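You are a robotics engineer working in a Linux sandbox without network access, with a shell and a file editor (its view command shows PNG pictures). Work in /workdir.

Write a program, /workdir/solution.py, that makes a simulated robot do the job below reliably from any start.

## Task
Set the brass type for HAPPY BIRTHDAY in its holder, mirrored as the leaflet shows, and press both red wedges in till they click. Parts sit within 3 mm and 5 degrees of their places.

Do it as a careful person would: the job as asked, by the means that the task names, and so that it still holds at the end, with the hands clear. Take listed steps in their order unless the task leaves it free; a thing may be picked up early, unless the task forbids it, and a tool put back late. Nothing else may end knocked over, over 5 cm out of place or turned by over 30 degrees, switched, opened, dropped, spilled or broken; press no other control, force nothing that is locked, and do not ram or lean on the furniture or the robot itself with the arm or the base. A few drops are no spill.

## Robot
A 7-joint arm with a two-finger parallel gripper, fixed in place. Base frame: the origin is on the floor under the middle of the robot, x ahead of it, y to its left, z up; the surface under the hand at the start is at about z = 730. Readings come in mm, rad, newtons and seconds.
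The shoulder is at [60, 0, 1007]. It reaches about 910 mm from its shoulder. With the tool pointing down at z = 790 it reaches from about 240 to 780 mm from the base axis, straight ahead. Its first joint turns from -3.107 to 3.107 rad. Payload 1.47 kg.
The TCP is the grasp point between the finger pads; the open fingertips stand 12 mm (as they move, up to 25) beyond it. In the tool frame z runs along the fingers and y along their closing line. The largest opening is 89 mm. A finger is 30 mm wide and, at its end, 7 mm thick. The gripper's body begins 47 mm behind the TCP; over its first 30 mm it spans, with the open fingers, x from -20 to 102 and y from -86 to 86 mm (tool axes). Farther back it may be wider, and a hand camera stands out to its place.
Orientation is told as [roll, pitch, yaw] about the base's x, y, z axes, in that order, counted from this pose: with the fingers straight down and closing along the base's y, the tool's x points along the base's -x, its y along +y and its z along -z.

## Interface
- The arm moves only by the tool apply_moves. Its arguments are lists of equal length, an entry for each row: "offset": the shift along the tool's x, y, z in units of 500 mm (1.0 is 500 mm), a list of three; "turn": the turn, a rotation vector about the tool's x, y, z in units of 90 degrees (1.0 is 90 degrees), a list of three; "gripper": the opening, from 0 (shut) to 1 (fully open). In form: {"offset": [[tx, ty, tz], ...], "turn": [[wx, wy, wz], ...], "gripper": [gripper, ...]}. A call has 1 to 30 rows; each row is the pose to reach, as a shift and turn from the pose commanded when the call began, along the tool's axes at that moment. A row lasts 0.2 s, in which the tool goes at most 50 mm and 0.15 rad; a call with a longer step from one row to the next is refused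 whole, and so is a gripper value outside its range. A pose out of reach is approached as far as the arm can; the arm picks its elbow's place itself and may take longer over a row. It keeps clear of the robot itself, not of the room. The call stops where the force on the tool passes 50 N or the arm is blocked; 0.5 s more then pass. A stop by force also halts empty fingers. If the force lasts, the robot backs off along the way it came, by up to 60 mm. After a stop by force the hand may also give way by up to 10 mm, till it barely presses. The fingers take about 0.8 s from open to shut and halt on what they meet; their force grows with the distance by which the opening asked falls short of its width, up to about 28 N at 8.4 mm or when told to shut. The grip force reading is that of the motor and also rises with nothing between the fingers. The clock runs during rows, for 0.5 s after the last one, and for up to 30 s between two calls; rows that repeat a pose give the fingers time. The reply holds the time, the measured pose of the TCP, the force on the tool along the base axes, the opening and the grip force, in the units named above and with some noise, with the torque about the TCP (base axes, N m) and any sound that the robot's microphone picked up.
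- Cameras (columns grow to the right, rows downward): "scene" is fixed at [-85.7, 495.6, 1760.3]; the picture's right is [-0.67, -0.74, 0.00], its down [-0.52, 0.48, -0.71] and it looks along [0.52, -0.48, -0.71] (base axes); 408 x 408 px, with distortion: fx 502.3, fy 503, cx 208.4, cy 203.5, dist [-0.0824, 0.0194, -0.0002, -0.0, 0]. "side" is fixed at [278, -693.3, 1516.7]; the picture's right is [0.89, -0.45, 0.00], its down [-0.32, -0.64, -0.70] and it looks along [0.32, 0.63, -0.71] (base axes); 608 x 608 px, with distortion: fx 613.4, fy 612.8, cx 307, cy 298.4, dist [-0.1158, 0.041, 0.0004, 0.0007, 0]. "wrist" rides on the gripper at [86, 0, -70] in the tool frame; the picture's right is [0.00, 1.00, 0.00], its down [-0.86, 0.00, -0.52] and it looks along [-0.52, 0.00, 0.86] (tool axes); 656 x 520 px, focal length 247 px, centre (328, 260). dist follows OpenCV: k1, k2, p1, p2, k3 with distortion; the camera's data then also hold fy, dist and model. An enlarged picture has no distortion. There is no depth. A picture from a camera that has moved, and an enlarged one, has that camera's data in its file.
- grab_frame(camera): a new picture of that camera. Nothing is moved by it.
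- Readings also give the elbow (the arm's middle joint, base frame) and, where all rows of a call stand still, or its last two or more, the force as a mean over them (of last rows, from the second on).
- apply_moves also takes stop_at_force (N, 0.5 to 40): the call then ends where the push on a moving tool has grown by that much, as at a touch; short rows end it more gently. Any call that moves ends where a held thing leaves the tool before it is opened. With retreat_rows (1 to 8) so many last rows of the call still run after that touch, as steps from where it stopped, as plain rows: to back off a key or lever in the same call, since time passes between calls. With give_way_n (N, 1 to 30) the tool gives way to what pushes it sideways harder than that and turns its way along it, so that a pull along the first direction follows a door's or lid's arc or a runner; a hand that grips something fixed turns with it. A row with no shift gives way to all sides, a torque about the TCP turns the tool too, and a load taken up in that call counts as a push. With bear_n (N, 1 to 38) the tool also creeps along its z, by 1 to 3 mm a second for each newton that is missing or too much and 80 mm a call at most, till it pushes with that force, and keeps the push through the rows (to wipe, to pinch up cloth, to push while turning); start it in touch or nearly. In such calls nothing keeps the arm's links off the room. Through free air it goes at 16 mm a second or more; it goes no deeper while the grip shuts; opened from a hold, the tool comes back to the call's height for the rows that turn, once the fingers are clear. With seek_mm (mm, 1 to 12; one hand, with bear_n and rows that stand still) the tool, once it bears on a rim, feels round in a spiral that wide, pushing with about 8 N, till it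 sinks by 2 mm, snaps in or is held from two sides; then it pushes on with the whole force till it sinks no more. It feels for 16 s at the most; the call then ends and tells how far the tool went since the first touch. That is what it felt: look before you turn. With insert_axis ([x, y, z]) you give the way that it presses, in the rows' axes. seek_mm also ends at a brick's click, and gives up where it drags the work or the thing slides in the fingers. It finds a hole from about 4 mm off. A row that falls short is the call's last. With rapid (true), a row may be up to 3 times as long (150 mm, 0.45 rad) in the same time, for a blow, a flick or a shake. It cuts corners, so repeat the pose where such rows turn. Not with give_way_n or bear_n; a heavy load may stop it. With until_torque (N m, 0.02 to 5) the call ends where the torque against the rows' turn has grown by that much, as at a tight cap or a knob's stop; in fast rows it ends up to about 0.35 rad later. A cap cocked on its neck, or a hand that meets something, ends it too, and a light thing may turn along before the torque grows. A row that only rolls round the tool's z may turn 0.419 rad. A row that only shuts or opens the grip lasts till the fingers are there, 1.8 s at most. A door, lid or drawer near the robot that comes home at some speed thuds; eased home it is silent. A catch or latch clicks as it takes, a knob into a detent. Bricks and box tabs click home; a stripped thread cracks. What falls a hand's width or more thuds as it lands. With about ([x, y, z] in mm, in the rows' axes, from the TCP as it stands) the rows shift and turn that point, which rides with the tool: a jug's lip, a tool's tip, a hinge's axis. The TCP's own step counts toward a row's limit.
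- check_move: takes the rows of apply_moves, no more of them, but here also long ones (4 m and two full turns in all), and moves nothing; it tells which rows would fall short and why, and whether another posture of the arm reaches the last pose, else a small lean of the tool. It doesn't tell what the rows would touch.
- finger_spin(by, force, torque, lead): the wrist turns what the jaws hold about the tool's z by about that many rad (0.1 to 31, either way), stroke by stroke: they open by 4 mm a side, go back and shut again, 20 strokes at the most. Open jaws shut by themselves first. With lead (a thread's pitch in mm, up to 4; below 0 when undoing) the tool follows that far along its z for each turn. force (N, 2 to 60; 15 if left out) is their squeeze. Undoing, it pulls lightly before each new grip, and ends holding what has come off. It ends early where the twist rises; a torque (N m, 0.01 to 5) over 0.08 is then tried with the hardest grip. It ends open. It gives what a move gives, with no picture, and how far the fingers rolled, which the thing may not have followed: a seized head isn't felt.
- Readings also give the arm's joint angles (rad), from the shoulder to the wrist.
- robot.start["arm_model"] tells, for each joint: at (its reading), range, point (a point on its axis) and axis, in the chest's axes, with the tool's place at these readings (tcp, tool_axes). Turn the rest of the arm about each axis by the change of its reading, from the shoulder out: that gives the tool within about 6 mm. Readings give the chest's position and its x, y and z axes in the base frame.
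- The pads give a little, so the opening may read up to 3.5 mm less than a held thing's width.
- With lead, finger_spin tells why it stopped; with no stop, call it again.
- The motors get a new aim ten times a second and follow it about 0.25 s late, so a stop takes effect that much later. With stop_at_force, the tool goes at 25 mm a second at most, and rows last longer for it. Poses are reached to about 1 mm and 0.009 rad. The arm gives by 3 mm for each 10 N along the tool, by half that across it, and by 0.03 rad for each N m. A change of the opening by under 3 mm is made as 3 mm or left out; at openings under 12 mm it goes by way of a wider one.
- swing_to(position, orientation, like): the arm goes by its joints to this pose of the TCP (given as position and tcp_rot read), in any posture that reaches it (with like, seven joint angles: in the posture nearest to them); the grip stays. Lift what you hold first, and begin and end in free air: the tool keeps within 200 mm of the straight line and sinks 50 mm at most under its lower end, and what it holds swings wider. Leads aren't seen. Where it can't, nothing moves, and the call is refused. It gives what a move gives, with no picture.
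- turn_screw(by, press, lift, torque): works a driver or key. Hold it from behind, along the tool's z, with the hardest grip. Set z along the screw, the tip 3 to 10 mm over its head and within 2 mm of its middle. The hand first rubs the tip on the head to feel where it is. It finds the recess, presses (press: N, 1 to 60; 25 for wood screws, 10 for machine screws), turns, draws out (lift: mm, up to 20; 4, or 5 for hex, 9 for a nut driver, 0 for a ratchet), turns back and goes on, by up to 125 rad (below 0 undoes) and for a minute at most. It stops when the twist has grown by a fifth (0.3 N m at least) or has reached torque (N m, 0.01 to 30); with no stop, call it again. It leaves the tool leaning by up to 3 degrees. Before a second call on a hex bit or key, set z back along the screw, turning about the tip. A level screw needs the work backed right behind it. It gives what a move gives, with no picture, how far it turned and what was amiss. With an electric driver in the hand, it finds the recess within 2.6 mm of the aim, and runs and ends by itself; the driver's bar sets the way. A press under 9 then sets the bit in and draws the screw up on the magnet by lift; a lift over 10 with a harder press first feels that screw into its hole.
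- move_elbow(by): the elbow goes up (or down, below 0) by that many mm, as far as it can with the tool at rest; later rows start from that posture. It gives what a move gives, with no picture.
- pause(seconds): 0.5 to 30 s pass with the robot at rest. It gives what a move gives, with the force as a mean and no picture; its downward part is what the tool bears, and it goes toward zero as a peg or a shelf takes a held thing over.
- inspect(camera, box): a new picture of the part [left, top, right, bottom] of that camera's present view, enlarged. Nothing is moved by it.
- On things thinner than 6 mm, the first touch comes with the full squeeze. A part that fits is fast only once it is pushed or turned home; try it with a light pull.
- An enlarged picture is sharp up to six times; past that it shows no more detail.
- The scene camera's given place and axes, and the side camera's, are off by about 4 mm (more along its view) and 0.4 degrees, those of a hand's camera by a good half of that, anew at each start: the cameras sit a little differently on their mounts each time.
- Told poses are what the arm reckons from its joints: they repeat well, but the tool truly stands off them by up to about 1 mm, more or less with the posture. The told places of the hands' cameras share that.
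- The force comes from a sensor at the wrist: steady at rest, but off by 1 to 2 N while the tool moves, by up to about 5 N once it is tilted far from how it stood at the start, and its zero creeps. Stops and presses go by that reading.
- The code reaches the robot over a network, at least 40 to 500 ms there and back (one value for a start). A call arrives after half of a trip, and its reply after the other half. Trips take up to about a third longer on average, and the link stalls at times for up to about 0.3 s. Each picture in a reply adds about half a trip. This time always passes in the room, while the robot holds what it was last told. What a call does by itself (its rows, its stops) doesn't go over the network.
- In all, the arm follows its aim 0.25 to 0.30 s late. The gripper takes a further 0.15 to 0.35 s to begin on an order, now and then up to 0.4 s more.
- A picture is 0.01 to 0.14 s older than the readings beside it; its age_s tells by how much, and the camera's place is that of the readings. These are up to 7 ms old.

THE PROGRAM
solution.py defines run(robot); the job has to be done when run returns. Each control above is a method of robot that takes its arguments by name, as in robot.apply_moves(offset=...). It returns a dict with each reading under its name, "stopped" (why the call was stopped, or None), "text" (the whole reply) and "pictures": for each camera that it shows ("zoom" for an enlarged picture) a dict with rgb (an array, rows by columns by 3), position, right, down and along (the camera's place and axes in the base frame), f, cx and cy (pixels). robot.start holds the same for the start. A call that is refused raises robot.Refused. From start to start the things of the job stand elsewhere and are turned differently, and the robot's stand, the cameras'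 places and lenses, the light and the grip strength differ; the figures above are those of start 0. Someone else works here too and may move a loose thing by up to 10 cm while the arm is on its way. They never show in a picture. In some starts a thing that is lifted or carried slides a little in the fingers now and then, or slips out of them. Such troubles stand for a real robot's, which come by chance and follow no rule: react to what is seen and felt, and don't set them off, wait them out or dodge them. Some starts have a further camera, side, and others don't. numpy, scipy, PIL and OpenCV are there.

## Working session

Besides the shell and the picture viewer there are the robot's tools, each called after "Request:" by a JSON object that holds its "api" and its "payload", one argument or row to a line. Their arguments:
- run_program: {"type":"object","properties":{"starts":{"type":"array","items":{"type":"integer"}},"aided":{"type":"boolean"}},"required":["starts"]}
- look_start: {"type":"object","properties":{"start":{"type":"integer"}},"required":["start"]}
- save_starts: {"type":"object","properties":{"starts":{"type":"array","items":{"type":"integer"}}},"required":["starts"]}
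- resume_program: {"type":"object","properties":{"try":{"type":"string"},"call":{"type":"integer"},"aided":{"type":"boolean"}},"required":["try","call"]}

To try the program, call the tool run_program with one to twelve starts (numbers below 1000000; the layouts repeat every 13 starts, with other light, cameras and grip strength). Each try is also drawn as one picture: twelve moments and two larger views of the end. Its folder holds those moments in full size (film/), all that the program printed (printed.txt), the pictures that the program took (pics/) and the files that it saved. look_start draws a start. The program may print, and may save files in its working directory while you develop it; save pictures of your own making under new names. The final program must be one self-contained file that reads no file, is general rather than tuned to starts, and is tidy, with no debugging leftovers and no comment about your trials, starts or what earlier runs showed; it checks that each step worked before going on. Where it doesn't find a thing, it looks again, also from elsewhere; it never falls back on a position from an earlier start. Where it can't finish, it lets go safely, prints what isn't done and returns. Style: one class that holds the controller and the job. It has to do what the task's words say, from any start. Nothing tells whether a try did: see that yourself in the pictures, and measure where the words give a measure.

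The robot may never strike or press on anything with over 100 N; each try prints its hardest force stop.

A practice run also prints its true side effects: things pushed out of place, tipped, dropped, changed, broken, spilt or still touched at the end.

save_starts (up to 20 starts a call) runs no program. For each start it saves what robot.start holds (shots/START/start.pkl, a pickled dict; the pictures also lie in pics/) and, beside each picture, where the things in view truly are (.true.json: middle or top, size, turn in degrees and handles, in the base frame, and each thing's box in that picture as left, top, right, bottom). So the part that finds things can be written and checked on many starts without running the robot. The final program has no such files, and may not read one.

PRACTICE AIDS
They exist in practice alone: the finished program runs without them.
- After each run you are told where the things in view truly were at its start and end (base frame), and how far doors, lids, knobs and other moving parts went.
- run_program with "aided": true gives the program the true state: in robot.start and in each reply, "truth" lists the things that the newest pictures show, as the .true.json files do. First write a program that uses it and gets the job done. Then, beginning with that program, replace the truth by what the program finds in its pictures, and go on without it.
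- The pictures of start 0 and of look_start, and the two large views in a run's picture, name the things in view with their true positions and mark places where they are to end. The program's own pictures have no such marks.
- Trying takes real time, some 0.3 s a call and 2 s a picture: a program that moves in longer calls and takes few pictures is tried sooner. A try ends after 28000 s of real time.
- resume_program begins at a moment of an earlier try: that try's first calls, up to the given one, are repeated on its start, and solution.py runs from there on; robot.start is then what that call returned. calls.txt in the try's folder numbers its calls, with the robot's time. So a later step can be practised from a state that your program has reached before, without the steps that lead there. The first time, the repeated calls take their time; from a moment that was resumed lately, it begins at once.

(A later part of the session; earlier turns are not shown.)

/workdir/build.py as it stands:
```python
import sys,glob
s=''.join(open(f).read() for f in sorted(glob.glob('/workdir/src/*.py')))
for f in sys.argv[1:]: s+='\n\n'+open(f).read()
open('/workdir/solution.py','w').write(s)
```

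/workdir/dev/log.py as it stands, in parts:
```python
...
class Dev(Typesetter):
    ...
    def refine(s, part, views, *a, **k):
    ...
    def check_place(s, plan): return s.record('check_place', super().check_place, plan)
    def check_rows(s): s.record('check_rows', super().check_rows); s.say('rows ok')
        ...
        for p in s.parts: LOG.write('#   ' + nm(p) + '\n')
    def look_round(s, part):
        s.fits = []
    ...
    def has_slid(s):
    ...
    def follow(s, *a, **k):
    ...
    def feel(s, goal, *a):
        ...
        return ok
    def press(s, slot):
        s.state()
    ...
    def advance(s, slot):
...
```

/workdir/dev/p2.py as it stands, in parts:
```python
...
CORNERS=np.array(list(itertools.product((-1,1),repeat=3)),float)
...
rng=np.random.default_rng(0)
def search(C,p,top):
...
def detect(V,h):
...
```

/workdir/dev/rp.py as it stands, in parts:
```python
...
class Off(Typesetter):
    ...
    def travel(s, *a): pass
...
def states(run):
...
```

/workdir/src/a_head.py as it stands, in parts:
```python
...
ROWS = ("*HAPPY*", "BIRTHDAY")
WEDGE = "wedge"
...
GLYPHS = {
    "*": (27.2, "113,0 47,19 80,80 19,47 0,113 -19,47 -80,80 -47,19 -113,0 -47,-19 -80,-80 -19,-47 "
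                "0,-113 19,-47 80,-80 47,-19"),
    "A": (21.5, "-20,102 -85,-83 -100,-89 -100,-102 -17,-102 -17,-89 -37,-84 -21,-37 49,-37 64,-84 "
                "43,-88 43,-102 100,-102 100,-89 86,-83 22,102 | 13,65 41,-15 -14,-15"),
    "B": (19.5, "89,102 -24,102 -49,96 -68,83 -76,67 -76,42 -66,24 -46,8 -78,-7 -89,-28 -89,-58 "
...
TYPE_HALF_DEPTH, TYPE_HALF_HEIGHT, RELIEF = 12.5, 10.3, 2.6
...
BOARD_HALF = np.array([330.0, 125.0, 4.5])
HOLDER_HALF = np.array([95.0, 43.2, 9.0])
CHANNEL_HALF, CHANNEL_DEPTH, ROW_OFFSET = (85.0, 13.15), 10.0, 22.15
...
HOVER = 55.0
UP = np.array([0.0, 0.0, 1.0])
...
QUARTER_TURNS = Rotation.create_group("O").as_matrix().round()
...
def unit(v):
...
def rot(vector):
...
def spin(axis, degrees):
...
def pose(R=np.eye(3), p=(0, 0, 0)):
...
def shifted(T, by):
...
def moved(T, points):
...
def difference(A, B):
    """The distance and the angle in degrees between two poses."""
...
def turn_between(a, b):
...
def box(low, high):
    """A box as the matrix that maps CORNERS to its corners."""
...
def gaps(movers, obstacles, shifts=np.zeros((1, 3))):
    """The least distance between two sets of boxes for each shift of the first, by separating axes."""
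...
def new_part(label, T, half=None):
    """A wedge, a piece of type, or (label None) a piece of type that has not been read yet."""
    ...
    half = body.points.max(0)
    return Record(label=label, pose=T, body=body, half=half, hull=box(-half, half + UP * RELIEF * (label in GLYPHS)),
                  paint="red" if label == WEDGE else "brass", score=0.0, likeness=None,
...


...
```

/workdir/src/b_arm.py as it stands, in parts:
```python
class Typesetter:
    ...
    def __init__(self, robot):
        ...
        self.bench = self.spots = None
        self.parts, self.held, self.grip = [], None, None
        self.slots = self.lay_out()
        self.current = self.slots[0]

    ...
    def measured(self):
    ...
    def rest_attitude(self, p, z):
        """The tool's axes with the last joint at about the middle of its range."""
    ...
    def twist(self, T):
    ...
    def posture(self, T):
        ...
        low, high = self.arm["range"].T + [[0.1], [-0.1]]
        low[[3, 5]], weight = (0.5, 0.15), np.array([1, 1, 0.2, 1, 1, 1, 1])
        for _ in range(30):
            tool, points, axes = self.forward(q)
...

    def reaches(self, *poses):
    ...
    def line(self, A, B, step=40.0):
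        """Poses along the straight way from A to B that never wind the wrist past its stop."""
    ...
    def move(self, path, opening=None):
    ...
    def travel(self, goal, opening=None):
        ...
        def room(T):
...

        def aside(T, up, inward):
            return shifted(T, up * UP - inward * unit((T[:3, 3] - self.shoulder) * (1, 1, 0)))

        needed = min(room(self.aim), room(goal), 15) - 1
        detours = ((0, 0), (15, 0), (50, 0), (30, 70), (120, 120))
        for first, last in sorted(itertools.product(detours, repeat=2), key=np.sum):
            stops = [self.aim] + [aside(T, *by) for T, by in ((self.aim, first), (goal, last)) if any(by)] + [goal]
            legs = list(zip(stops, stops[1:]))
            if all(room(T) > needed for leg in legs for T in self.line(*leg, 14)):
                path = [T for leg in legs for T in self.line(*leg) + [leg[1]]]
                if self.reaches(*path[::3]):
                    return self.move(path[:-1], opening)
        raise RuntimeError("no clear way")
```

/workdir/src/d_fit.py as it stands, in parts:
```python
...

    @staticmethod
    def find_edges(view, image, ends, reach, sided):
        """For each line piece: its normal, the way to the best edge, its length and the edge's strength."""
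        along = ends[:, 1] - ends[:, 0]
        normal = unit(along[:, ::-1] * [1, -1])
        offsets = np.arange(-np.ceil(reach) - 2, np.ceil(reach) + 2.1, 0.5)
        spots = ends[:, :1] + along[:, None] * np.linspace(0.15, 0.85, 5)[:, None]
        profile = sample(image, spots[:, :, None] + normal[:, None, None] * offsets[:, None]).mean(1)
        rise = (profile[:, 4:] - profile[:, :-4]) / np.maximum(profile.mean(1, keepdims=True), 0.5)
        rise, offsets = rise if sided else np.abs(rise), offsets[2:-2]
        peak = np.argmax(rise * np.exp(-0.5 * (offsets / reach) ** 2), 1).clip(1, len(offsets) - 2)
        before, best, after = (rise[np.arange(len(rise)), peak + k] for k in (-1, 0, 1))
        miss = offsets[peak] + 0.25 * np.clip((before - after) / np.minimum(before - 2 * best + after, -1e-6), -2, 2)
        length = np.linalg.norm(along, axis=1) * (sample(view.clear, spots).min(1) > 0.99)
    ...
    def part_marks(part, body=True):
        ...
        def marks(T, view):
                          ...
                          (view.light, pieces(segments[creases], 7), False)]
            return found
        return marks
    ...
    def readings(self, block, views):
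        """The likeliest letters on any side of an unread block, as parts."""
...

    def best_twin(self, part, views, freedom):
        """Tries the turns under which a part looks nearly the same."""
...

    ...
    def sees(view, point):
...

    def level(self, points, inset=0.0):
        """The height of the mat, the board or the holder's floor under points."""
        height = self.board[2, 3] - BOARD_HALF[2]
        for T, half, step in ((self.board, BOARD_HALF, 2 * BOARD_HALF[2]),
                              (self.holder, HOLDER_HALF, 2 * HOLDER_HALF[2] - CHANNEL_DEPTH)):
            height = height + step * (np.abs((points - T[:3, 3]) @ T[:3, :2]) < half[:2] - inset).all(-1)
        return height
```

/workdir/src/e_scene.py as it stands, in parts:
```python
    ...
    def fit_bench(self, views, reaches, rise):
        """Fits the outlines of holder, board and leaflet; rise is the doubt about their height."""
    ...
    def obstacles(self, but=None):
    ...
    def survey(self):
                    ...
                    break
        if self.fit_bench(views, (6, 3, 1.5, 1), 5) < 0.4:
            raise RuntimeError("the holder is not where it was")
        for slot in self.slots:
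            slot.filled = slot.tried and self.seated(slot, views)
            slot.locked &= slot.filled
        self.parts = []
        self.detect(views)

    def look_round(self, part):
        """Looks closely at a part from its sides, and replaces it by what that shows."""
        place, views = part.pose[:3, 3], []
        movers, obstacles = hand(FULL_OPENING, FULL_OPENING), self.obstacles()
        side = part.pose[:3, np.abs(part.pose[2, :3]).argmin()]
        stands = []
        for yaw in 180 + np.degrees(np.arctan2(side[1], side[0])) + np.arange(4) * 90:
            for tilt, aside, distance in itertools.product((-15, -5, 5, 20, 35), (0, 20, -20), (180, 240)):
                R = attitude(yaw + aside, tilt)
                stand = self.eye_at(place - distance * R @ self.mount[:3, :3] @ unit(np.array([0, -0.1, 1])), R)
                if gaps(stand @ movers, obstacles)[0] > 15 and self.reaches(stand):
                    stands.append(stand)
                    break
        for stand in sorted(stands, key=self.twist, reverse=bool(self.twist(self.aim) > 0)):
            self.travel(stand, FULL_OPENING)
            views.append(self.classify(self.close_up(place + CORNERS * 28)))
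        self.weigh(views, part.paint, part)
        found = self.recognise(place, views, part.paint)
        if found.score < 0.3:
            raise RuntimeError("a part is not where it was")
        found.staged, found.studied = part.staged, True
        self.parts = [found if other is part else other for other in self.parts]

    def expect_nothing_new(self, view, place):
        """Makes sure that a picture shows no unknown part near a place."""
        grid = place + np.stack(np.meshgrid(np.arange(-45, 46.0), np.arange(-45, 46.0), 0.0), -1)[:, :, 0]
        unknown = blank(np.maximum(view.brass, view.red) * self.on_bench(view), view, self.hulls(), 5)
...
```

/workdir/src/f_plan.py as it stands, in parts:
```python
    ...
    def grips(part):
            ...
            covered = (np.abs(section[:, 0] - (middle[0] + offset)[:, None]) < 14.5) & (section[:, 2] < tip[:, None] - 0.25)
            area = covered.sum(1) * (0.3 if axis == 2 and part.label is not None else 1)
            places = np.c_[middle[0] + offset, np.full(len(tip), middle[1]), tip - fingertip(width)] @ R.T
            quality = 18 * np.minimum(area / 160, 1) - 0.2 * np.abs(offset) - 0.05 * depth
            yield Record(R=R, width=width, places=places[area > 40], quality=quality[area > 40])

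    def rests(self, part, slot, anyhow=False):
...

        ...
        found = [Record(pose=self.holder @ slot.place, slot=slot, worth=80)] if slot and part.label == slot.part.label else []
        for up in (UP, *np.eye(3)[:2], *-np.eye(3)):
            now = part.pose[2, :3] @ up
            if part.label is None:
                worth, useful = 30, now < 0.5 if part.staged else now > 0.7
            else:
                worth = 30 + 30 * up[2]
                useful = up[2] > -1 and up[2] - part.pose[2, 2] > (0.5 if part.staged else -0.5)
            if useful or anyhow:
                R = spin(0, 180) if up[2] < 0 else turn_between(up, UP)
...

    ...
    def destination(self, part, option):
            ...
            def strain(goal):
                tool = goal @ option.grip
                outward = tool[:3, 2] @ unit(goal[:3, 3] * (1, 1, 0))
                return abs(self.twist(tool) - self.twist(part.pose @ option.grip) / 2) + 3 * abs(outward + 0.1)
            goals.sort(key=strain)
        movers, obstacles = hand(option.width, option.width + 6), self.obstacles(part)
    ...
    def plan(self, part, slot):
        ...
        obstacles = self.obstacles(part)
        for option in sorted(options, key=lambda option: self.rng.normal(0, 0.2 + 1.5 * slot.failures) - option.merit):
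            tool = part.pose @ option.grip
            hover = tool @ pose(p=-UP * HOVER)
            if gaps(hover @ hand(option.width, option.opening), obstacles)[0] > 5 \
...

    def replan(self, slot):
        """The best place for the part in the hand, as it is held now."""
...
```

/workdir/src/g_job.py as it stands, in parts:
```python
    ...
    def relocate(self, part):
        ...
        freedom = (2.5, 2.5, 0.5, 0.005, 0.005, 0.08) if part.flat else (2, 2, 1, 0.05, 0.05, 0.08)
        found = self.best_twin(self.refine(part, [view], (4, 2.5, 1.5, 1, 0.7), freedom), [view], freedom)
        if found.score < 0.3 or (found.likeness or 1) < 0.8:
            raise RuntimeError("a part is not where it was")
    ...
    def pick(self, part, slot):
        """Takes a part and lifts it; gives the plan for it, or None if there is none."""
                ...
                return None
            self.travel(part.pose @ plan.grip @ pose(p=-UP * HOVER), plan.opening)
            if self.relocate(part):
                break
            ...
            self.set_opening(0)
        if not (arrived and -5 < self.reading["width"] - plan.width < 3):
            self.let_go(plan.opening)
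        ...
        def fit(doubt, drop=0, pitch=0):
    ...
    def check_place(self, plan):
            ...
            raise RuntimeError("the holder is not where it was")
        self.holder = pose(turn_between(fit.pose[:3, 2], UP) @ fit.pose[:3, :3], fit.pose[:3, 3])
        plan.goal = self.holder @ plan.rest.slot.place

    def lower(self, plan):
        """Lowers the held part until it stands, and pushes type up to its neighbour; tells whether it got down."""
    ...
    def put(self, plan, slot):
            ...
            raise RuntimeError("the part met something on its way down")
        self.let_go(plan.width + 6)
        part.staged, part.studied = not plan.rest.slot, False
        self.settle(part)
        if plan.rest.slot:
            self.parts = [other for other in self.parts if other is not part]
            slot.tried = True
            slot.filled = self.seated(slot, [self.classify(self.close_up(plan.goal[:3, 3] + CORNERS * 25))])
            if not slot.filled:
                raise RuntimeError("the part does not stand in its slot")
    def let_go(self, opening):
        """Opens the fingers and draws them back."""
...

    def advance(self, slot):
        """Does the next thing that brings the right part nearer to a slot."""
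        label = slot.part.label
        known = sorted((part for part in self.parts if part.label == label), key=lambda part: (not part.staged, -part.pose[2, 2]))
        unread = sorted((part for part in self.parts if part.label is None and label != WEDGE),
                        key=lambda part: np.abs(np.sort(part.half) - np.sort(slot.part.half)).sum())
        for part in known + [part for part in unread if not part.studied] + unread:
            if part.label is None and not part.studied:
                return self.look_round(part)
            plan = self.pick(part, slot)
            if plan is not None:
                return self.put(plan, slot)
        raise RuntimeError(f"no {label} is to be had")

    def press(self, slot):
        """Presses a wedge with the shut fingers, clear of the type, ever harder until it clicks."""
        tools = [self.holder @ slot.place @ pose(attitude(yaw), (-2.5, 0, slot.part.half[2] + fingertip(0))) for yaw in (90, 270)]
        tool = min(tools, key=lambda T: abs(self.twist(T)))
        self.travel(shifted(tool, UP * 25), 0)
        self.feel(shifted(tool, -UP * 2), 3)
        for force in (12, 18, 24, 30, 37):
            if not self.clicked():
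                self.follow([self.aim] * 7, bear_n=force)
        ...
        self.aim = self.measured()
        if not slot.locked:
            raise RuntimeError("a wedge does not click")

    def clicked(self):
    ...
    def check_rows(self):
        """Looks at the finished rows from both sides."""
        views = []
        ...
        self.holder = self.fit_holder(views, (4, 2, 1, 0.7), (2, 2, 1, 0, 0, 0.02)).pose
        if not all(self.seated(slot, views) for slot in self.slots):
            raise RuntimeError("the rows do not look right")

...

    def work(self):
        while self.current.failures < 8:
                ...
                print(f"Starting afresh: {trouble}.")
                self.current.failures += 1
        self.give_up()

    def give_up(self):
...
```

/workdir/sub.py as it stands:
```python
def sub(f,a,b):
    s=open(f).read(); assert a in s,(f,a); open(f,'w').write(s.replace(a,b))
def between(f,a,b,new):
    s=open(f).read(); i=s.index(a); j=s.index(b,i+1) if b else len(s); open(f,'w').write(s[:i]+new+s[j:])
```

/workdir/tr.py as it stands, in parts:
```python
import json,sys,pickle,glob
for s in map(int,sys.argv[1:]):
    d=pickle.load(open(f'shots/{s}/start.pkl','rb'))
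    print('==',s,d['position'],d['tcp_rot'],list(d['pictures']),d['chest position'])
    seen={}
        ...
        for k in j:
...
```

```bash
cd /workdir && cp -r src /tmp/src_v25 && cat > /tmp/e.py <<'EOF'
from sub import *
A,B,C,D,E,F,G=['src/'+n+'.py' for n in ('a_head','b_arm','c_eye','d_fit','e_scene','f_plan','g_job')]
# ---- arm
sub(B,'''        low[[3, 5]], weight = (0.5, 0.15), np.array([1, 1, 0.2, 1, 1, 1, 1])
''','''        low[3:6], high[4], weight = (0.5, -1.9, 0.15), 1.9, np.array([1, 1, 0.2, 1, 1, 1, 1])
''')
between(B,'        def aside(T, up, inward):',None,'''        def aside(T, up, inward):
            outward = (T[:3, 3] - self.shoulder) * (1, 1, 0)
            if inward < 200:
                return shifted(T, up * UP - inward * unit(outward))
            p = T[:3, 3] + up * UP - outward + 500 * unit(outward)
            return pose(self.rest_attitude(p, -UP) @ rot(UP * self.twist(T)), p)

        needed, doubtful = min(room(self.aim), room(goal), 15) - 1, []
        detours = ((0, 0), (15, 0), (50, 0), (30, 70), (120, 120), (100, 200))
        for first, last in sorted(itertools.product(detours, repeat=2), key=np.sum):
            stops = [self.aim] + [aside(T, *by) for T, by in ((self.aim, first), (goal, last)) if any(by)] + [goal]
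            legs = list(zip(stops, stops[1:]))
            if all(room(T) > needed for leg in legs for T in self.line(*leg, 14)):
                path = [T for leg in legs for T in self.line(*leg) + [leg[1]]]
                if self.reaches(*path[::3]):
                    return self.move(path[:-1], opening)
                doubtful.append(path)
        if not doubtful:
            raise RuntimeError("no clear way")
        return self.move(doubtful[-1][:-1], opening)
''')
# ---- head
sub(A,'''hull=box(-half, half + UP * RELIEF * (label in GLYPHS)),''','''hull=box(-half, half + UP * RELIEF * (label != WEDGE)),''')
sub(A,'''        self.parts, self.held, self.grip = [], None, None
''','''        self.parts, self.held, self.grip = [], None, None
        self.intent, self.shunned = pose(), []
''')
# ---- fit
between(D,'    def best_twin(','    @staticmethod\n    def sees','''    def best_twin(self, part, views, freedom, margin=0.0):
        """Tries the turns under which a part looks nearly the same; a quarter turn must win by the margin."""
        turns = {WEDGE: ((0, 180), (0, 90), (0, -90)), "H": ((2, 180),), "*": ((2, 45), (2, 90), (2, -45))}
        twins = [self.refine(new_part(part.label, part.pose @ pose(spin(*turn))), views, (2.5, 1.5, 1, 0.7), freedom)
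                 for turn in turns.get(part.label, ())]
        return max([part] + twins, key=lambda twin: twin.score + (twin.likeness or 0) + margin * (twin is part))

    def recognise(self, place, views, paint):
        """Finds the pose of the part near a place, and its letter if that shows."""
        views = [view for view in views if self.sees(view, place)]
        free = [3, 3, 3, 0.2, 0.2, 0.2]
        blocks = [self.refine(self.search(place, views, paint, flat), views, (2, 1.2, 0.8), free) for flat in (True, False)]
        if blocks[1].score > blocks[0].score + 0.06:
            blocks.reverse()
        for block in blocks if paint == "brass" else ():
            read = [self.best_twin(self.refine(guess, views, (2.5, 1.5, 1, 0.7, 0.7), free), views, free)
                    for guess in self.readings(block, views)]
            read = [guess for guess in read if (guess.likeness or 0) > 0.7 and guess.score > max(0.45, blocks[0].score - 0.1)]
            if read:
                return self.settle(max(read, key=lambda guess: guess.likeness + guess.score))
        return self.settle(self.best_twin(blocks[0], views, free))

    def settle(self, part):
        """Levels a part that plainly rests on one of its sides."""
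        axis = np.abs(part.pose[2, :3]).argmax()
        up = part.pose[:3, axis] * np.sign(part.pose[2, axis])
        floors = self.holder[2, 3] - np.array([0, CHANNEL_DEPTH, 2 * HOLDER_HALF[2], 2 * HOLDER_HALF[2] + 2 * BOARD_HALF[2]])
        if part.label != WEDGE and part.pose[2, 2] < -0.7:
            floors = np.r_[floors, floors + RELIEF]
        drop = min(floors + part.half[axis] - part.pose[2, 3], key=abs)
        part.flat = up[2] > np.cos(np.radians(6)) and abs(drop) < 2.5
        if part.flat:
            part.pose = pose(turn_between(up, UP) @ part.pose[:3, :3], part.pose[:3, 3] + UP * drop)
        return part

''')
between(D,'    def level(self',None,'''    def level(self, points, inset=0.0):
        """The height of the mat, the board, the holder's floor or the set type under points."""
        height = self.board[2, 3] - BOARD_HALF[2]
        steps = [(self.board, BOARD_HALF, 2 * BOARD_HALF[2]), (self.holder, HOLDER_HALF, 2 * HOLDER_HALF[2] - CHANNEL_DEPTH)]
        for T, half, step in steps:
            height = height + step * (np.abs((points - T[:3, 3]) @ T[:3, :2]) < half[:2] - inset).all(-1)
        for row in self.rows:
            length = sum(2 * slot.part.half[0] for slot in row if slot.filled)
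            T = self.holder @ pose(p=(CHANNEL_HALF[0] - length / 2, row[0].place[1, 3], 0))
            over = (np.abs((points - T[:3, 3]) @ T[:3, :2]) < np.array([length / 2, TYPE_HALF_DEPTH]) - max(inset, 0)).all(-1)
            height = height + over * (2 * TYPE_HALF_HEIGHT + RELIEF)
        return height
''')
sub(A,'''        self.slots = self.lay_out()
''','''        self.rows = [self.lay_out(text, y) for text, y in zip(ROWS, (ROW_OFFSET, -ROW_OFFSET))]
        self.slots = [slot for row in self.rows for slot in row[:-1]] + [row[-1] for row in self.rows]
''')
# ---- scene
between(E,'''        if self.fit_bench(views, (6, 3, 1.5, 1), 5) < 0.4:''','    def look_round','''        if self.fit_bench(views, (6, 3, 1.5, 1), 5) < 0.4:
            self.spots = None
            raise RuntimeError("the holder is not where it was")
        self.take_stock(views)

    def take_stock(self, views):
        """Finds the loose parts. A row counts as set up to its first gap, and where a loose part hides it."""
        slots = [slot for row in self.rows if not row[-1].locked for slot in row if slot.tried]
        shown = [self.seated(slot, views) for slot in slots]
        for slot, seated in zip(slots, shown):
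            slot.filled |= seated
        self.parts = []
        self.detect(views)
        lost = [slot for slot, seated in zip(slots, shown) if slot.filled and not seated and not self.is_covered(slot)]
        for slot in lost:
            slot.filled = False
        for row in self.rows:
            for before, slot in zip(row, row[1:]):
                if slot.filled and not before.filled:
                    slot.filled = False
                    lost.append(slot)
        if lost:
            self.detect(views)

    def is_covered(self, slot):
        above = self.holder @ slot.place @ box((-20, -20, 20), (20, 20, 60))
        return any(gaps(np.array([part.pose @ part.hull]), above[None])[0] < 0 for part in self.parts)

    def is_stray(self, part):
        """Whether a loose part lies on or in the holder."""
        above = self.holder @ box(-HOLDER_HALF * (1, 1, 0), (*HOLDER_HALF[:2], 80))
        return gaps(np.array([part.pose @ part.hull]), above[None])[0] < -1.5

''')
# ---- plan
between(F,'    @staticmethod\n    def lay_out','    @staticmethod\n    def grips','''    @staticmethod
    def lay_out(text, y):
        """The slots of a row in reading order, with that of its wedge at the end."""
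        row, edge = [], CHANNEL_HALF[0]
        for label in list(text) + [WEDGE]:
            part = new_part(label, pose())
            x = (edge - CHANNEL_HALF[0]) / 2 if label == WEDGE else edge - 0.1 - part.half[0]
            edge = x - part.half[0]
            row.append(Record(part=part, place=pose(p=(x, y, part.half[2] - CHANNEL_DEPTH)),
                              tried=False, filled=False, locked=False, failures=0))
        return row

''')
between(F,'''        for up in (UP, *np.eye(3)[:2]''','''        return found''','''        for up in (UP, *np.eye(3)[:2], *-np.eye(3)):
            gain = up[2] - part.pose[2, 2]
            if gain > -0.5 or anyhow:
                R = spin(0, 180) if up[2] < 0 else turn_between(up, UP)
                height = self.board[2, 3] - BOARD_HALF[2] - moved(pose(R) @ part.hull, CORNERS)[:, 2].min()
                worth = 24 + 38 * up[2] - 40 * (part.staged and gain < 0.5)
                found.append(Record(pose=pose(R, UP * height), slot=None, worth=worth))
''')
sub(F,'''                outward = tool[:3, 2] @ unit(goal[:3, 3] * (1, 1, 0))
                return abs(self.twist(tool) - self.twist(part.pose @ option.grip) / 2) + 3 * abs(outward + 0.1)
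''','''                outward = unit(goal[:3, 3] * (1, 1, 0))
                winding = abs(self.twist(tool) - self.twist(part.pose @ option.grip) / 2)
                return winding + 3 * abs(tool[:3, 2] @ outward + 0.1) + 6 * abs(goal[:3, 2] @ outward)
''')
sub(F,'''        for option in sorted(options, key=lambda option: self.rng.normal(0, 0.2 + 1.5 * slot.failures) - option.merit):
            tool = part.pose @ option.grip
''','''        for option, failed in itertools.product(options, self.shunned):
            if np.linalg.norm((part.pose @ option.grip - failed)[:3] * (4, 4, 4, 0.05)) < 2:
                option.merit -= 12
        for option in sorted(options, key=lambda option: -option.merit):
            tool = part.pose @ option.grip
''')
# ---- job
sub(G,'''        found = self.best_twin(self.refine(part, [view], (4, 2.5, 1.5, 1, 0.7), freedom), [view], freedom)
        if found.score < 0.3 or (found.likeness or 1) < 0.8:''','''        found = self.refine(part, [view], (4, 2.5, 1.5, 1, 0.7), freedom)
        found = self.best_twin(found, [view], freedom, 0 if part.label == "H" else 0.15)
        if found.score < 0.3 or (found.likeness or 1) < 0.6:''')
sub(G,'''            self.travel(part.pose @ plan.grip @ pose(p=-UP * HOVER), plan.opening)
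''','''            self.intent = part.pose @ plan.grip
            self.travel(self.intent @ pose(p=-UP * HOVER), plan.opening)
''')
sub(G,'''-5 < self.reading["width"] - plan.width < 3):''','''-5 < self.reading["width"] - plan.width < (1.5 if part.label else 3)):''')
sub(G,'''        self.holder = pose(turn_between(fit.pose[:3, 2], UP) @ fit.pose[:3, :3], fit.pose[:3, 3])
        plan.goal = self.holder @ plan.rest.slot.place
''','''        found = pose(turn_between(fit.pose[:3, 2], UP) @ fit.pose[:3, :3], fit.pose[:3, 3])
        plan.goal, self.holder = found @ plan.rest.slot.place, shifted(found, UP * (self.holder - found)[2, 3])
''')
between(G,'    def lower(self','''        self.let_go(plan.width + 6)''','''    def lead(self, plan):
        """The way from where a type is let down to its place against its neighbour."""
        slot = plan.rest.slot
        return 5 * self.holder[:3, 0] * (slot is not None and slot.part.label != WEDGE)

    def lower(self, plan, aside):
        """Lowers the held part until it stands, and pushes type up to its neighbour; tells whether it got down."""
        tool, lead = shifted(plan.goal @ self.grip, aside * self.holder[:3, 1]), self.lead(plan)
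        self.move(self.line(self.aim, shifted(tool, UP * 27 - lead)))
        self.feel(shifted(tool, -UP * 3 - lead), 6 if plan.rest.slot else 4)
        height = (self.measured() - tool)[2, 3]
        if height > (6 if lead.any() else 9):
            self.follow(self.line(self.aim, shifted(self.aim, UP * (32 - height)), 15))
            return False
        if lead.any():
            self.feel(shifted(tool, UP * (height + 0.3) + 0.3 * lead), 5)
        return True

    def put(self, plan, slot):
        """Carries the held part to its place and sets it down."""
        part = self.held
        for aside in (0, 0, 0.7, -0.7, 1.3, -1.3):
            self.travel(shifted(plan.goal @ self.grip, UP * 32 - self.lead(plan)))
            if self.has_slid() and plan.rest.slot:
                plan = self.replan(slot)
                if not plan.rest.slot:
                    continue
            self.check_place(plan)
            if self.lower(plan, aside):
                break
        else:
            raise RuntimeError("the part met something on its way down")
''')
sub(G,'''        part.staged, part.studied = not plan.rest.slot, False
        self.settle(part)
''','''        self.settle(part)
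        part.staged, part.studied = not plan.rest.slot, part.flat and part.label is not None
''')
between(G,'    def advance(self','    def press(','''    def advance(self, slot):
        """Does the next thing that brings the right part nearer to a slot, after clearing the holder."""
        label, wanted = slot.part.label, {other.part.label for other in self.slots if not other.filled} | {None}
        parts = [part for part in self.parts if part.label in wanted]
        strays = sorted(filter(self.is_stray, parts), key=lambda part: -part.pose[2, 3])
        known = sorted((part for part in parts if part.label == label), key=lambda part: (not part.staged, -part.pose[2, 2]))
        unread = sorted((part for part in parts if part.label is None and label != WEDGE),
                        key=lambda part: (part.studied, not part.staged, np.abs(np.sort(part.half) - np.sort(slot.part.half)).sum()))
        blocking = [part for part in parts if not part.staged
                    and any(0 < difference(part.pose, other.pose)[0] < 60 for other in strays + known + unread)]
        for part in strays + known + unread + blocking:
            if not (part.studied or part.flat and part.score > {None: 1, WEDGE: 0.5}.get(part.label, 0.75)):
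                return self.look_round(part)
            plan = self.pick(part, slot)
            if plan is not None:
                return self.put(plan, slot)
        doubtful = [part for part in self.parts if part.paint == slot.part.paint and not part.studied and part.score < 0.85]
        if not doubtful:
            raise RuntimeError(f"no {label} is to be had")
        return self.look_round(min(doubtful, key=lambda part: part.score))

''')
sub(G,'''        if not slot.locked:
            raise RuntimeError("a wedge does not click")''','''        if not slot.locked:
            slot.tried = slot.filled = False
            raise RuntimeError("a wedge does not click")''')
sub(G,'''        """Looks at the finished rows from both sides."""''','''        """Looks from two sides at all that has been set."""''')
sub(G,'''for slot in self.slots):
            raise RuntimeError("the rows do not look right")''','''for slot in self.slots if slot.filled):
            raise RuntimeError("the rows do not look right")''')
between(G,'''        for slot in self.slots:
            self.current = slot''','    def work','''        for slot in self.slots:
            self.current = slot
            if slot is self.rows[0][-1] and not slot.filled:
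                self.check_rows()
            for _ in range(20):
                if not slot.filled or any(map(self.is_stray, self.parts)) and slot.part.label == WEDGE and not slot.locked:
                    self.advance(slot)
            if not slot.filled:
                raise RuntimeError(f"the {slot.part.label} does not get to its slot")
            if slot.part.label == WEDGE and not slot.locked:
                self.press(slot)
        self.check_rows()

''')
sub(G,'''                if not slot.filled or any(map(self.is_stray, self.parts)) and slot.part.label == WEDGE and not slot.locked:''','''                if not slot.filled:''')
sub(G,'''                self.current.failures += 1
''','''                self.current.failures += 1
                self.shunned.append(self.intent)
''')
EOF
PYTHONPATH=. python /tmp/e.py && python build.py dev/log.py && python -c "import solution"; cat dev/p2.py | head -60; python tr.py 2 | head -30
```

```text
from p1 import *
CORNERS=np.array(list(itertools.product((-1,1),repeat=3)),float)
NORMALS=np.r_[np.eye(3),-np.eye(3)]
EDGES=np.array([(i,j) for i in range(8) for j in range(i+1,8) if np.abs(CORNERS[i]-CORNERS[j]).sum()==2])
mid=CORNERS[EDGES].mean(1); d=CORNERS[EDGES[:,1]]-CORNERS[EDGES[:,0]]
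LOOPS=-np.sign(np.cross(mid,d)@NORMALS.T)*(mid@NORMALS.T==1)   # 12x6
def seen(v,p,m=30):
    q=(p-v.pose[:3,3])@v.pose[:3,:3]; u=project(v,p); r=m*v.f/np.maximum(q[...,2:],1)
    return (q[...,2]>0)&((u>r)&(u<np.array(v.rgb.shape[1::-1])*[1,.9]-r)).all(-1)
def crops(V,p,key):
    out=[]
    for v in V:
        if not seen(v,p,8): continue
        s=v.f/((p-v.pose[:3,3])@v.pose[:3,2]); k=2/s; n=200
        u=project(v,p); M=np.array([[k,0,n/2-k*u[0]],[0,k,n/2-k*u[1]]])
        e=cv2.warpAffine(getattr(v,key),M,(n,n)); 
        out.append(Record(pose=v.pose,f=v.f*k,centre=M@np.r_[v.centre,1],sums=np.cumsum(cv2.GaussianBlur(e,(0,0),1),1)-e/2))
    return out
def score(C,X,R,top):
    P=X[:,None,:3]+(CORNERS*X[:,None,3:6])@R.transpose(0,2,1); I=0; A=0
    s=((np.arange(5)+.5)/5)[:,None].astype(np.float32)
    for v in C:
        u=project(v,P).astype(np.float32); a,b=u[:,EDGES[:,0]],u[:,EDGES[:,1]]
        F=sample(v.sums,(a[:,:,None]+(b-a)[:,:,None]*s).reshape(len(X),-1,2)).reshape(len(X),12,-1).mean(2); dy=(b-a)[...,1]
        area=np.maximum(((a+b)[...,0]/2*dy)@LOOPS,0); w=ramp(area/4/400,.08,.35)
        I=I+w*((F*dy)@LOOPS)/4; A=A+w*area/4
    S=I.sum(1)
    if top: S=S+(-I-(I+A)/2).max(1)
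    return S-((X[:,3:6]-11)**2).sum(1)*1.5
rng=np.random.default_rng(0)
def search(C,p,top):
    n=1500
    X=np.c_[p+rng.normal(size=(n,3))*[6,6,4],np.full((n,3),11. if top else 9.5)]
    R=Rotation.random(n,rng=rng).as_matrix(); R[:n//2]=rot(UP*rng.uniform(0,np.pi/2,(n//2,1)))
    S=score(C,X,R,top)
    for keep,kids,step in [(60,20,1)]*2+[(30,24,.7)]*3+[(14,30,.45)]*4+[(6,50,.25)]*4+[(3,80,.12)]*4:
        i=np.argsort(-S)[:keep]; X,R=np.repeat(X[i],kids,0),np.repeat(R[i],kids,0)
        N=rng.normal(size=(len(X),9))*step*(rng.random((len(X),9))<.6); N[::kids]=0
        X=X+N[:,:6]*[3,3,3,1.3,1.3,1.3]; X[:,3:]=np.clip(X[:,3:],5.5,14); R=rot(N[:,6:]*.15)@R
        S=score(C,X,R,top); i=S.reshape(keep,kids).argmax(1)+np.arange(keep)*kids; X,R,S=X[i],R[i],S[i]
    i=S.argmax(); return pose(R[i],X[i,:3]),X[i,3:],S[i]
def detect(V,h):
    G=np.stack(np.meshgrid(np.arange(h[0]-200,h[0]+260,4.),np.arange(h[1]-420,h[1]+430,4.),[746.],indexing='ij'),-1)[:,:,0]
    G=G; ok=[seen(v,G,8) for v in V]; U=[project(v,G) for v in V]; cnt=np.sum(ok,0)
    bad=((G[...,0]>h[0]+190)&(abs(G[...,1]-h[1]-5)<215))|(cnt<2)
    parts=[]
    for key in ('red','brass'):
        for v in V: v.ev=2*getattr(v,key)-1
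        dead=bad.copy()
        for _ in range(30):
            M=sum(cv2.GaussianBlur(sample(np.maximum(v.ev,0),u),(0,0),2)*o for v,u,o in zip(V,U,ok))/np.maximum(cnt,1)*~dead
            i=np.unravel_index(M.argmax(),M.shape)
            if M[i]<.1: break
            C=crops(V,G[i],'ev'); T,half,S=search(C,G[i],key=='brass')
            dead|=np.linalg.norm(G-G[i],axis=-1)<8
            parts.append(Record(pose=T,half=half,S=S/len(C),M=M[i],n=len(C),key=key,start=G[i]))
            for v in V: cv2.fillConvexPoly(v.ev,cv2.convexHull(project(v,moved(T,CORNERS*(half+1.5))).astype(np.int32)),0)
    return parts
def tiltof(R): return np.degrees(np.arccos(abs(R[2]).max()))
if __name__=='__main__':
== 2 [448.4, -115.9, 1054.1] [0.0, 0.0, 0.002] ['scene', 'wrist', 'side'] [0.0, 0.1, 1007.1]
   dict_values(['letter a type', [520.0, 40.0, 741.0], [22.0, 25.0, 23.0], 22.0, 90, [730.0, 751.0]])
   dict_values(['letter a type', [772.0, -17.0, 751.0], [22.0, 25.0, 23.0], 15.0, 0, [739.0, 762.0]])
   dict_values(['letter b type', [723.0, 358.0, 751.0], [20.0, 25.0, 23.0], 165.0, 0, [739.0, 762.0]])
   dict_values(['letter d type', [562.0, 167.0, 751.0], [21.0, 25.0, 23.0], 100.0, 0, [739.0, 762.0]])
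   dict_values(['letter h type', [637.0, 442.0, 751.0], [21.0, 25.0, 23.0], -60.0, 0, [739.0, 762.0]])
   dict_values(['letter h type', [788.0, 466.0, 751.0], [21.0, 25.0, 23.0], -36.0, 0, [739.0, 762.0]])
   dict_values(['letter i type', [706.0, -22.0, 751.0], [12.0, 25.0, 23.0], -102.0, 0, [739.0, 762.0]])
   dict_values(['letter p type', [644.0, 313.0, 751.0], [18.0, 25.0, 23.0], -48.0, 0, [739.0, 762.0]])
   dict_values(['letter p type', [745.0, 497.0, 739.0], [18.0, 25.0, 23.0], -89.0, 90, [730.0, 748.0]])
   dict_values(['letter r type', [549.0, 287.0, 751.0], [20.0, 25.0, 23.0], -126.0, 0, [739.0, 762.0]])
   dict_values(['letter t type', [784.0, 312.0, 751.0], [19.0, 25.0, 23.0], 89.0, 0, [739.0, 762.0]])
   dict_values(['letter y type', [550.0, 417.0, 751.0], [20.0, 25.0, 23.0], -58.0, 0, [739.0, 762.0]])
   dict_values(['letter y type', [647.0, -69.0, 751.0], [20.0, 25.0, 23.0], 62.0, 0, [739.0, 762.0]])
   dict_values(['locking wedge', [630.0, -13.0, 746.0], [14.0, 25.0, 20.0], -87.0, 90, [739.0, 753.0]])
   dict_values(['star type', [559.0, -155.0, 751.0], [27.0, 25.0, 23.0], 81.0, 0, [739.0, 762.0]])
   dict_values(['star type', [705.0, -157.0, 751.0], [27.0, 25.0, 23.0], -65.0, 0, [739.0, 762.0]])Traceback (most recent call last):
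  File "/tmp/e.py", line 30, in <module>
    sub(A,'''        self.parts, self.held, self.grip = [], None, None
    ~~~^^^^^^^^^^^^^^^^^^^^^^^^^^^^^^^^^^^^^^^^^^^^^^^^^^^^^^^^^^^^^^^
    ''','''        self.parts, self.held, self.grip = [], None, None
    ^^^^^^^^^^^^^^^^^^^^^^^^^^^^^^^^^^^^^^^^^^^^^^^^^^^^^^^^^^^^^^^^
            self.intent, self.shunned = pose(), []
            ^^^^^^^^^^^^^^^^^^^^^^^^^^^^^^^^^^^^^^
    ''')
    ^^^^
  File "/workdir/sub.py", line 2, in sub
    s=open(f).read(); assert a in s,(f,a); open(f,'w').write(s.replace(a,b))
                             ^^^^^^
AssertionError: ('src/a_head.py', '        self.parts, self.held, self.grip = [], None, None\n')
```

```bash
cd /workdir && cp /tmp/src_v25/*.py src/ && grep -n "def __init__" src/*.py && sed -i "s/^sub(A,'''        self\./sub(B,'''        self./" /tmp/e.py && PYTHONPATH=. python /tmp/e.py && python build.py dev/log.py && python -c "import solution" && cat > dev/chain.py <<'EOF'
"""Random poses -> plan until SLOT."""
exec(open('/workdir/dev/rp.py').read())
import copy
def fix(s):
    old = s.slots; s.rows = [s.lay_out(t, y) for t, y in zip(ROWS, (ROW_OFFSET, -ROW_OFFSET))]
    s.slots = [x for r in s.rows for x in r[:-1]] + [r[-1] for r in s.rows]; s.shunned = []
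    for a, b in zip(s.slots, old): a.filled = b.filled
    return s
def chain(s, part, slot):
    out = []
    for k in range(6):
        o = s.plan(part, slot)
        if o is None: return out + ['NONE']
        T = part.pose @ o.grip
        out.append(('SLOT' if o.rest.slot else f'up{o.goal[2, 2]:.0f}') + f'({np.degrees(np.arccos(min(1, -T[2, 2]))):.0f},{o.merit:.0f})')
        if o.rest.slot: return out
        part.pose, part.staged = o.goal, True
    return out + ['LOOP']
if __name__ == '__main__':
    rng = np.random.default_rng(int(sys.argv[1])); mode = sys.argv[2]; N = int(sys.argv[3]); lens = []
    base = [fix(next(iter(states(r).values()))) for r in ('025_start0', '025_start10', '025_start12', '025_start2')]
    for i in range(N):
        s = copy.deepcopy(base[i % 4]); k = rng.integers(17); slot = s.slots[k]
        for j, x in enumerate(s.slots): x.filled = j < k
        s.parts = [p for p in s.parts if rng.random() > k / 17]
        while True:
            part = new_part(slot.part.label, pose()); R = spin(2, rng.uniform(0, 360)) @ QUARTER_TURNS[rng.integers(24)]
            if mode == 'board': p = moved(s.board, np.r_[rng.uniform(-1, 1, 2) * (350, 165), 0])
            elif mode == 'rim': p = moved(s.holder, np.r_[rng.uniform(-1, 1, 2) * (90, 40), 0])
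            elif mode == 'channel':
                p = moved(s.holder, (rng.uniform(-75, 75), ROW_OFFSET * rng.choice((-1, 1)), 0)); R = s.holder[:3, :3] @ QUARTER_TURNS[rng.integers(24)]
            ob = s.obstacles(); part.pose = pose(R, np.r_[p[:2], 800])
            while gaps((part.pose @ part.hull)[None], ob)[0] > 0.3: part.pose[2, 3] -= 0.25
            low = moved(part.pose @ part.hull, CORNERS)[:, 2].min()
            if mode == 'board' and abs(low - s.level(part.pose[:3, 3])) < 1.5 and gaps((part.pose @ part.hull)[None], ob[10:])[0] > 6 or mode == 'rim' and low > 755 or mode == 'channel' and low < 750: break
        s.parts.append(part); d = f'{i} {slot.part.label:5} {part.pose[:3, 3].round()} up{part.pose[2, :3].round()} face{part.pose[:2, 2].round(1)}'
        t = time.time(); c = chain(s, part, slot); lens.append(len(c))
        if c[-1][0] != 'S' or len(c) > 3 or len(sys.argv) > 4: print(d, c, f'{time.time() - t:.0f}s', flush=True)
    print(np.bincount(lens))
EOF
(timeout 550 python dev/chain.py 1 board 70 > /tmp/c1.txt &  timeout 550 python dev/chain.py 2 channel 50 > /tmp/c2.txt; wait); cat /tmp/c1.txt /tmp/c2.txt
```

```text
src/b_arm.py:4:    def __init__(self, robot):
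35 wedge [658. 262. 750.] up[ 0.  0. -1.] face[0. 0.] ['up-1(0,50)', 'up0(30,64)', 'up1(30,113)', 'SLOT(0,135)'] 1s
[ 0  9 30 30  1]
```

```bash
cd /workdir && sed -i 's/k = rng.integers(17); slot/k = rng.integers(13 if mode == "channel" else 17); slot/' dev/chain.py && (timeout 400 python dev/chain.py 3 rim 50 > /tmp/c1.txt &  timeout 400 python dev/chain.py 2 channel 50 > /tmp/c2.txt; wait); cat /tmp/c1.txt /tmp/c2.txt
```

```text
[ 0 11 27 12]
47 I     [613. 105. 754.] up[-1.  0.  0.] face[ 0. -1.] ['NONE'] 0s
[ 0 16 19 15]
```

```bash
cd /workdir && cat > /tmp/e.py <<'EOF'
from sub import *
A,B,C,D,E,F,G=['src/'+n+'.py' for n in ('a_head','b_arm','c_eye','d_fit','e_scene','f_plan','g_job')]
sub(F,'''            area = covered.sum(1) * (0.3 if axis == 2 and part.label is not None else 1)
''','''            area, enough = covered.sum(1), 500 if axis == 2 and part.label is not None else 160
''')
sub(F,'np.minimum(area / 160, 1)','np.minimum(area / enough, 1)')
sub(F,'''places=places[area > 40], quality=quality[area > 40])''','''places=places[area > enough / 8 + 20],
                         quality=quality[area > enough / 8 + 20])''')
sub(F,'''            yield Record(R=R, width=width, places=places[area > enough / 8 + 20],
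                         quality=quality[area > enough / 8 + 20])''','''            firm = area > enough / 8 + 20
            yield Record(R=R, width=width, places=places[firm], quality=quality[firm])''')
EOF
PYTHONPATH=. python /tmp/e.py && python build.py dev/log.py && timeout 400 python dev/chain.py 2 channel 50 v | grep ' I '
```

```text
16 I     [563. -60. 760.] up[-0.  0. -1.] face[0. 0.] ['up0(45,64)', 'up1(40,112)', 'SLOT(0,134)'] 1s
28 I     [ 563. -129.  758.] up[-0.  0.  1.] face[-0. -0.] ['up1(0,128)', 'SLOT(0,133)'] 1s
35 I     [613. 108. 758.] up[ 0. -0.  1.] face[-0.  0.] ['up1(0,127)', 'SLOT(0,134)'] 1s
43 I     [613. 217. 760.] up[ 0. -1. -0.] face[-0.  1.] ['up1(30,101)', 'SLOT(0,134)'] 1s
44 I     [563. -67. 758.] up[0. 0. 1.] face[-0. -0.] ['SLOT(5,132)'] 0s
45 I     [563.  90. 760.] up[0. 1. 0.] face[ 0. -1.] ['up1(60,101)', 'SLOT(0,134)'] 1s
47 I     [613. 105. 754.] up[-1.  0.  0.] face[ 0. -1.] ['NONE'] 0s
```

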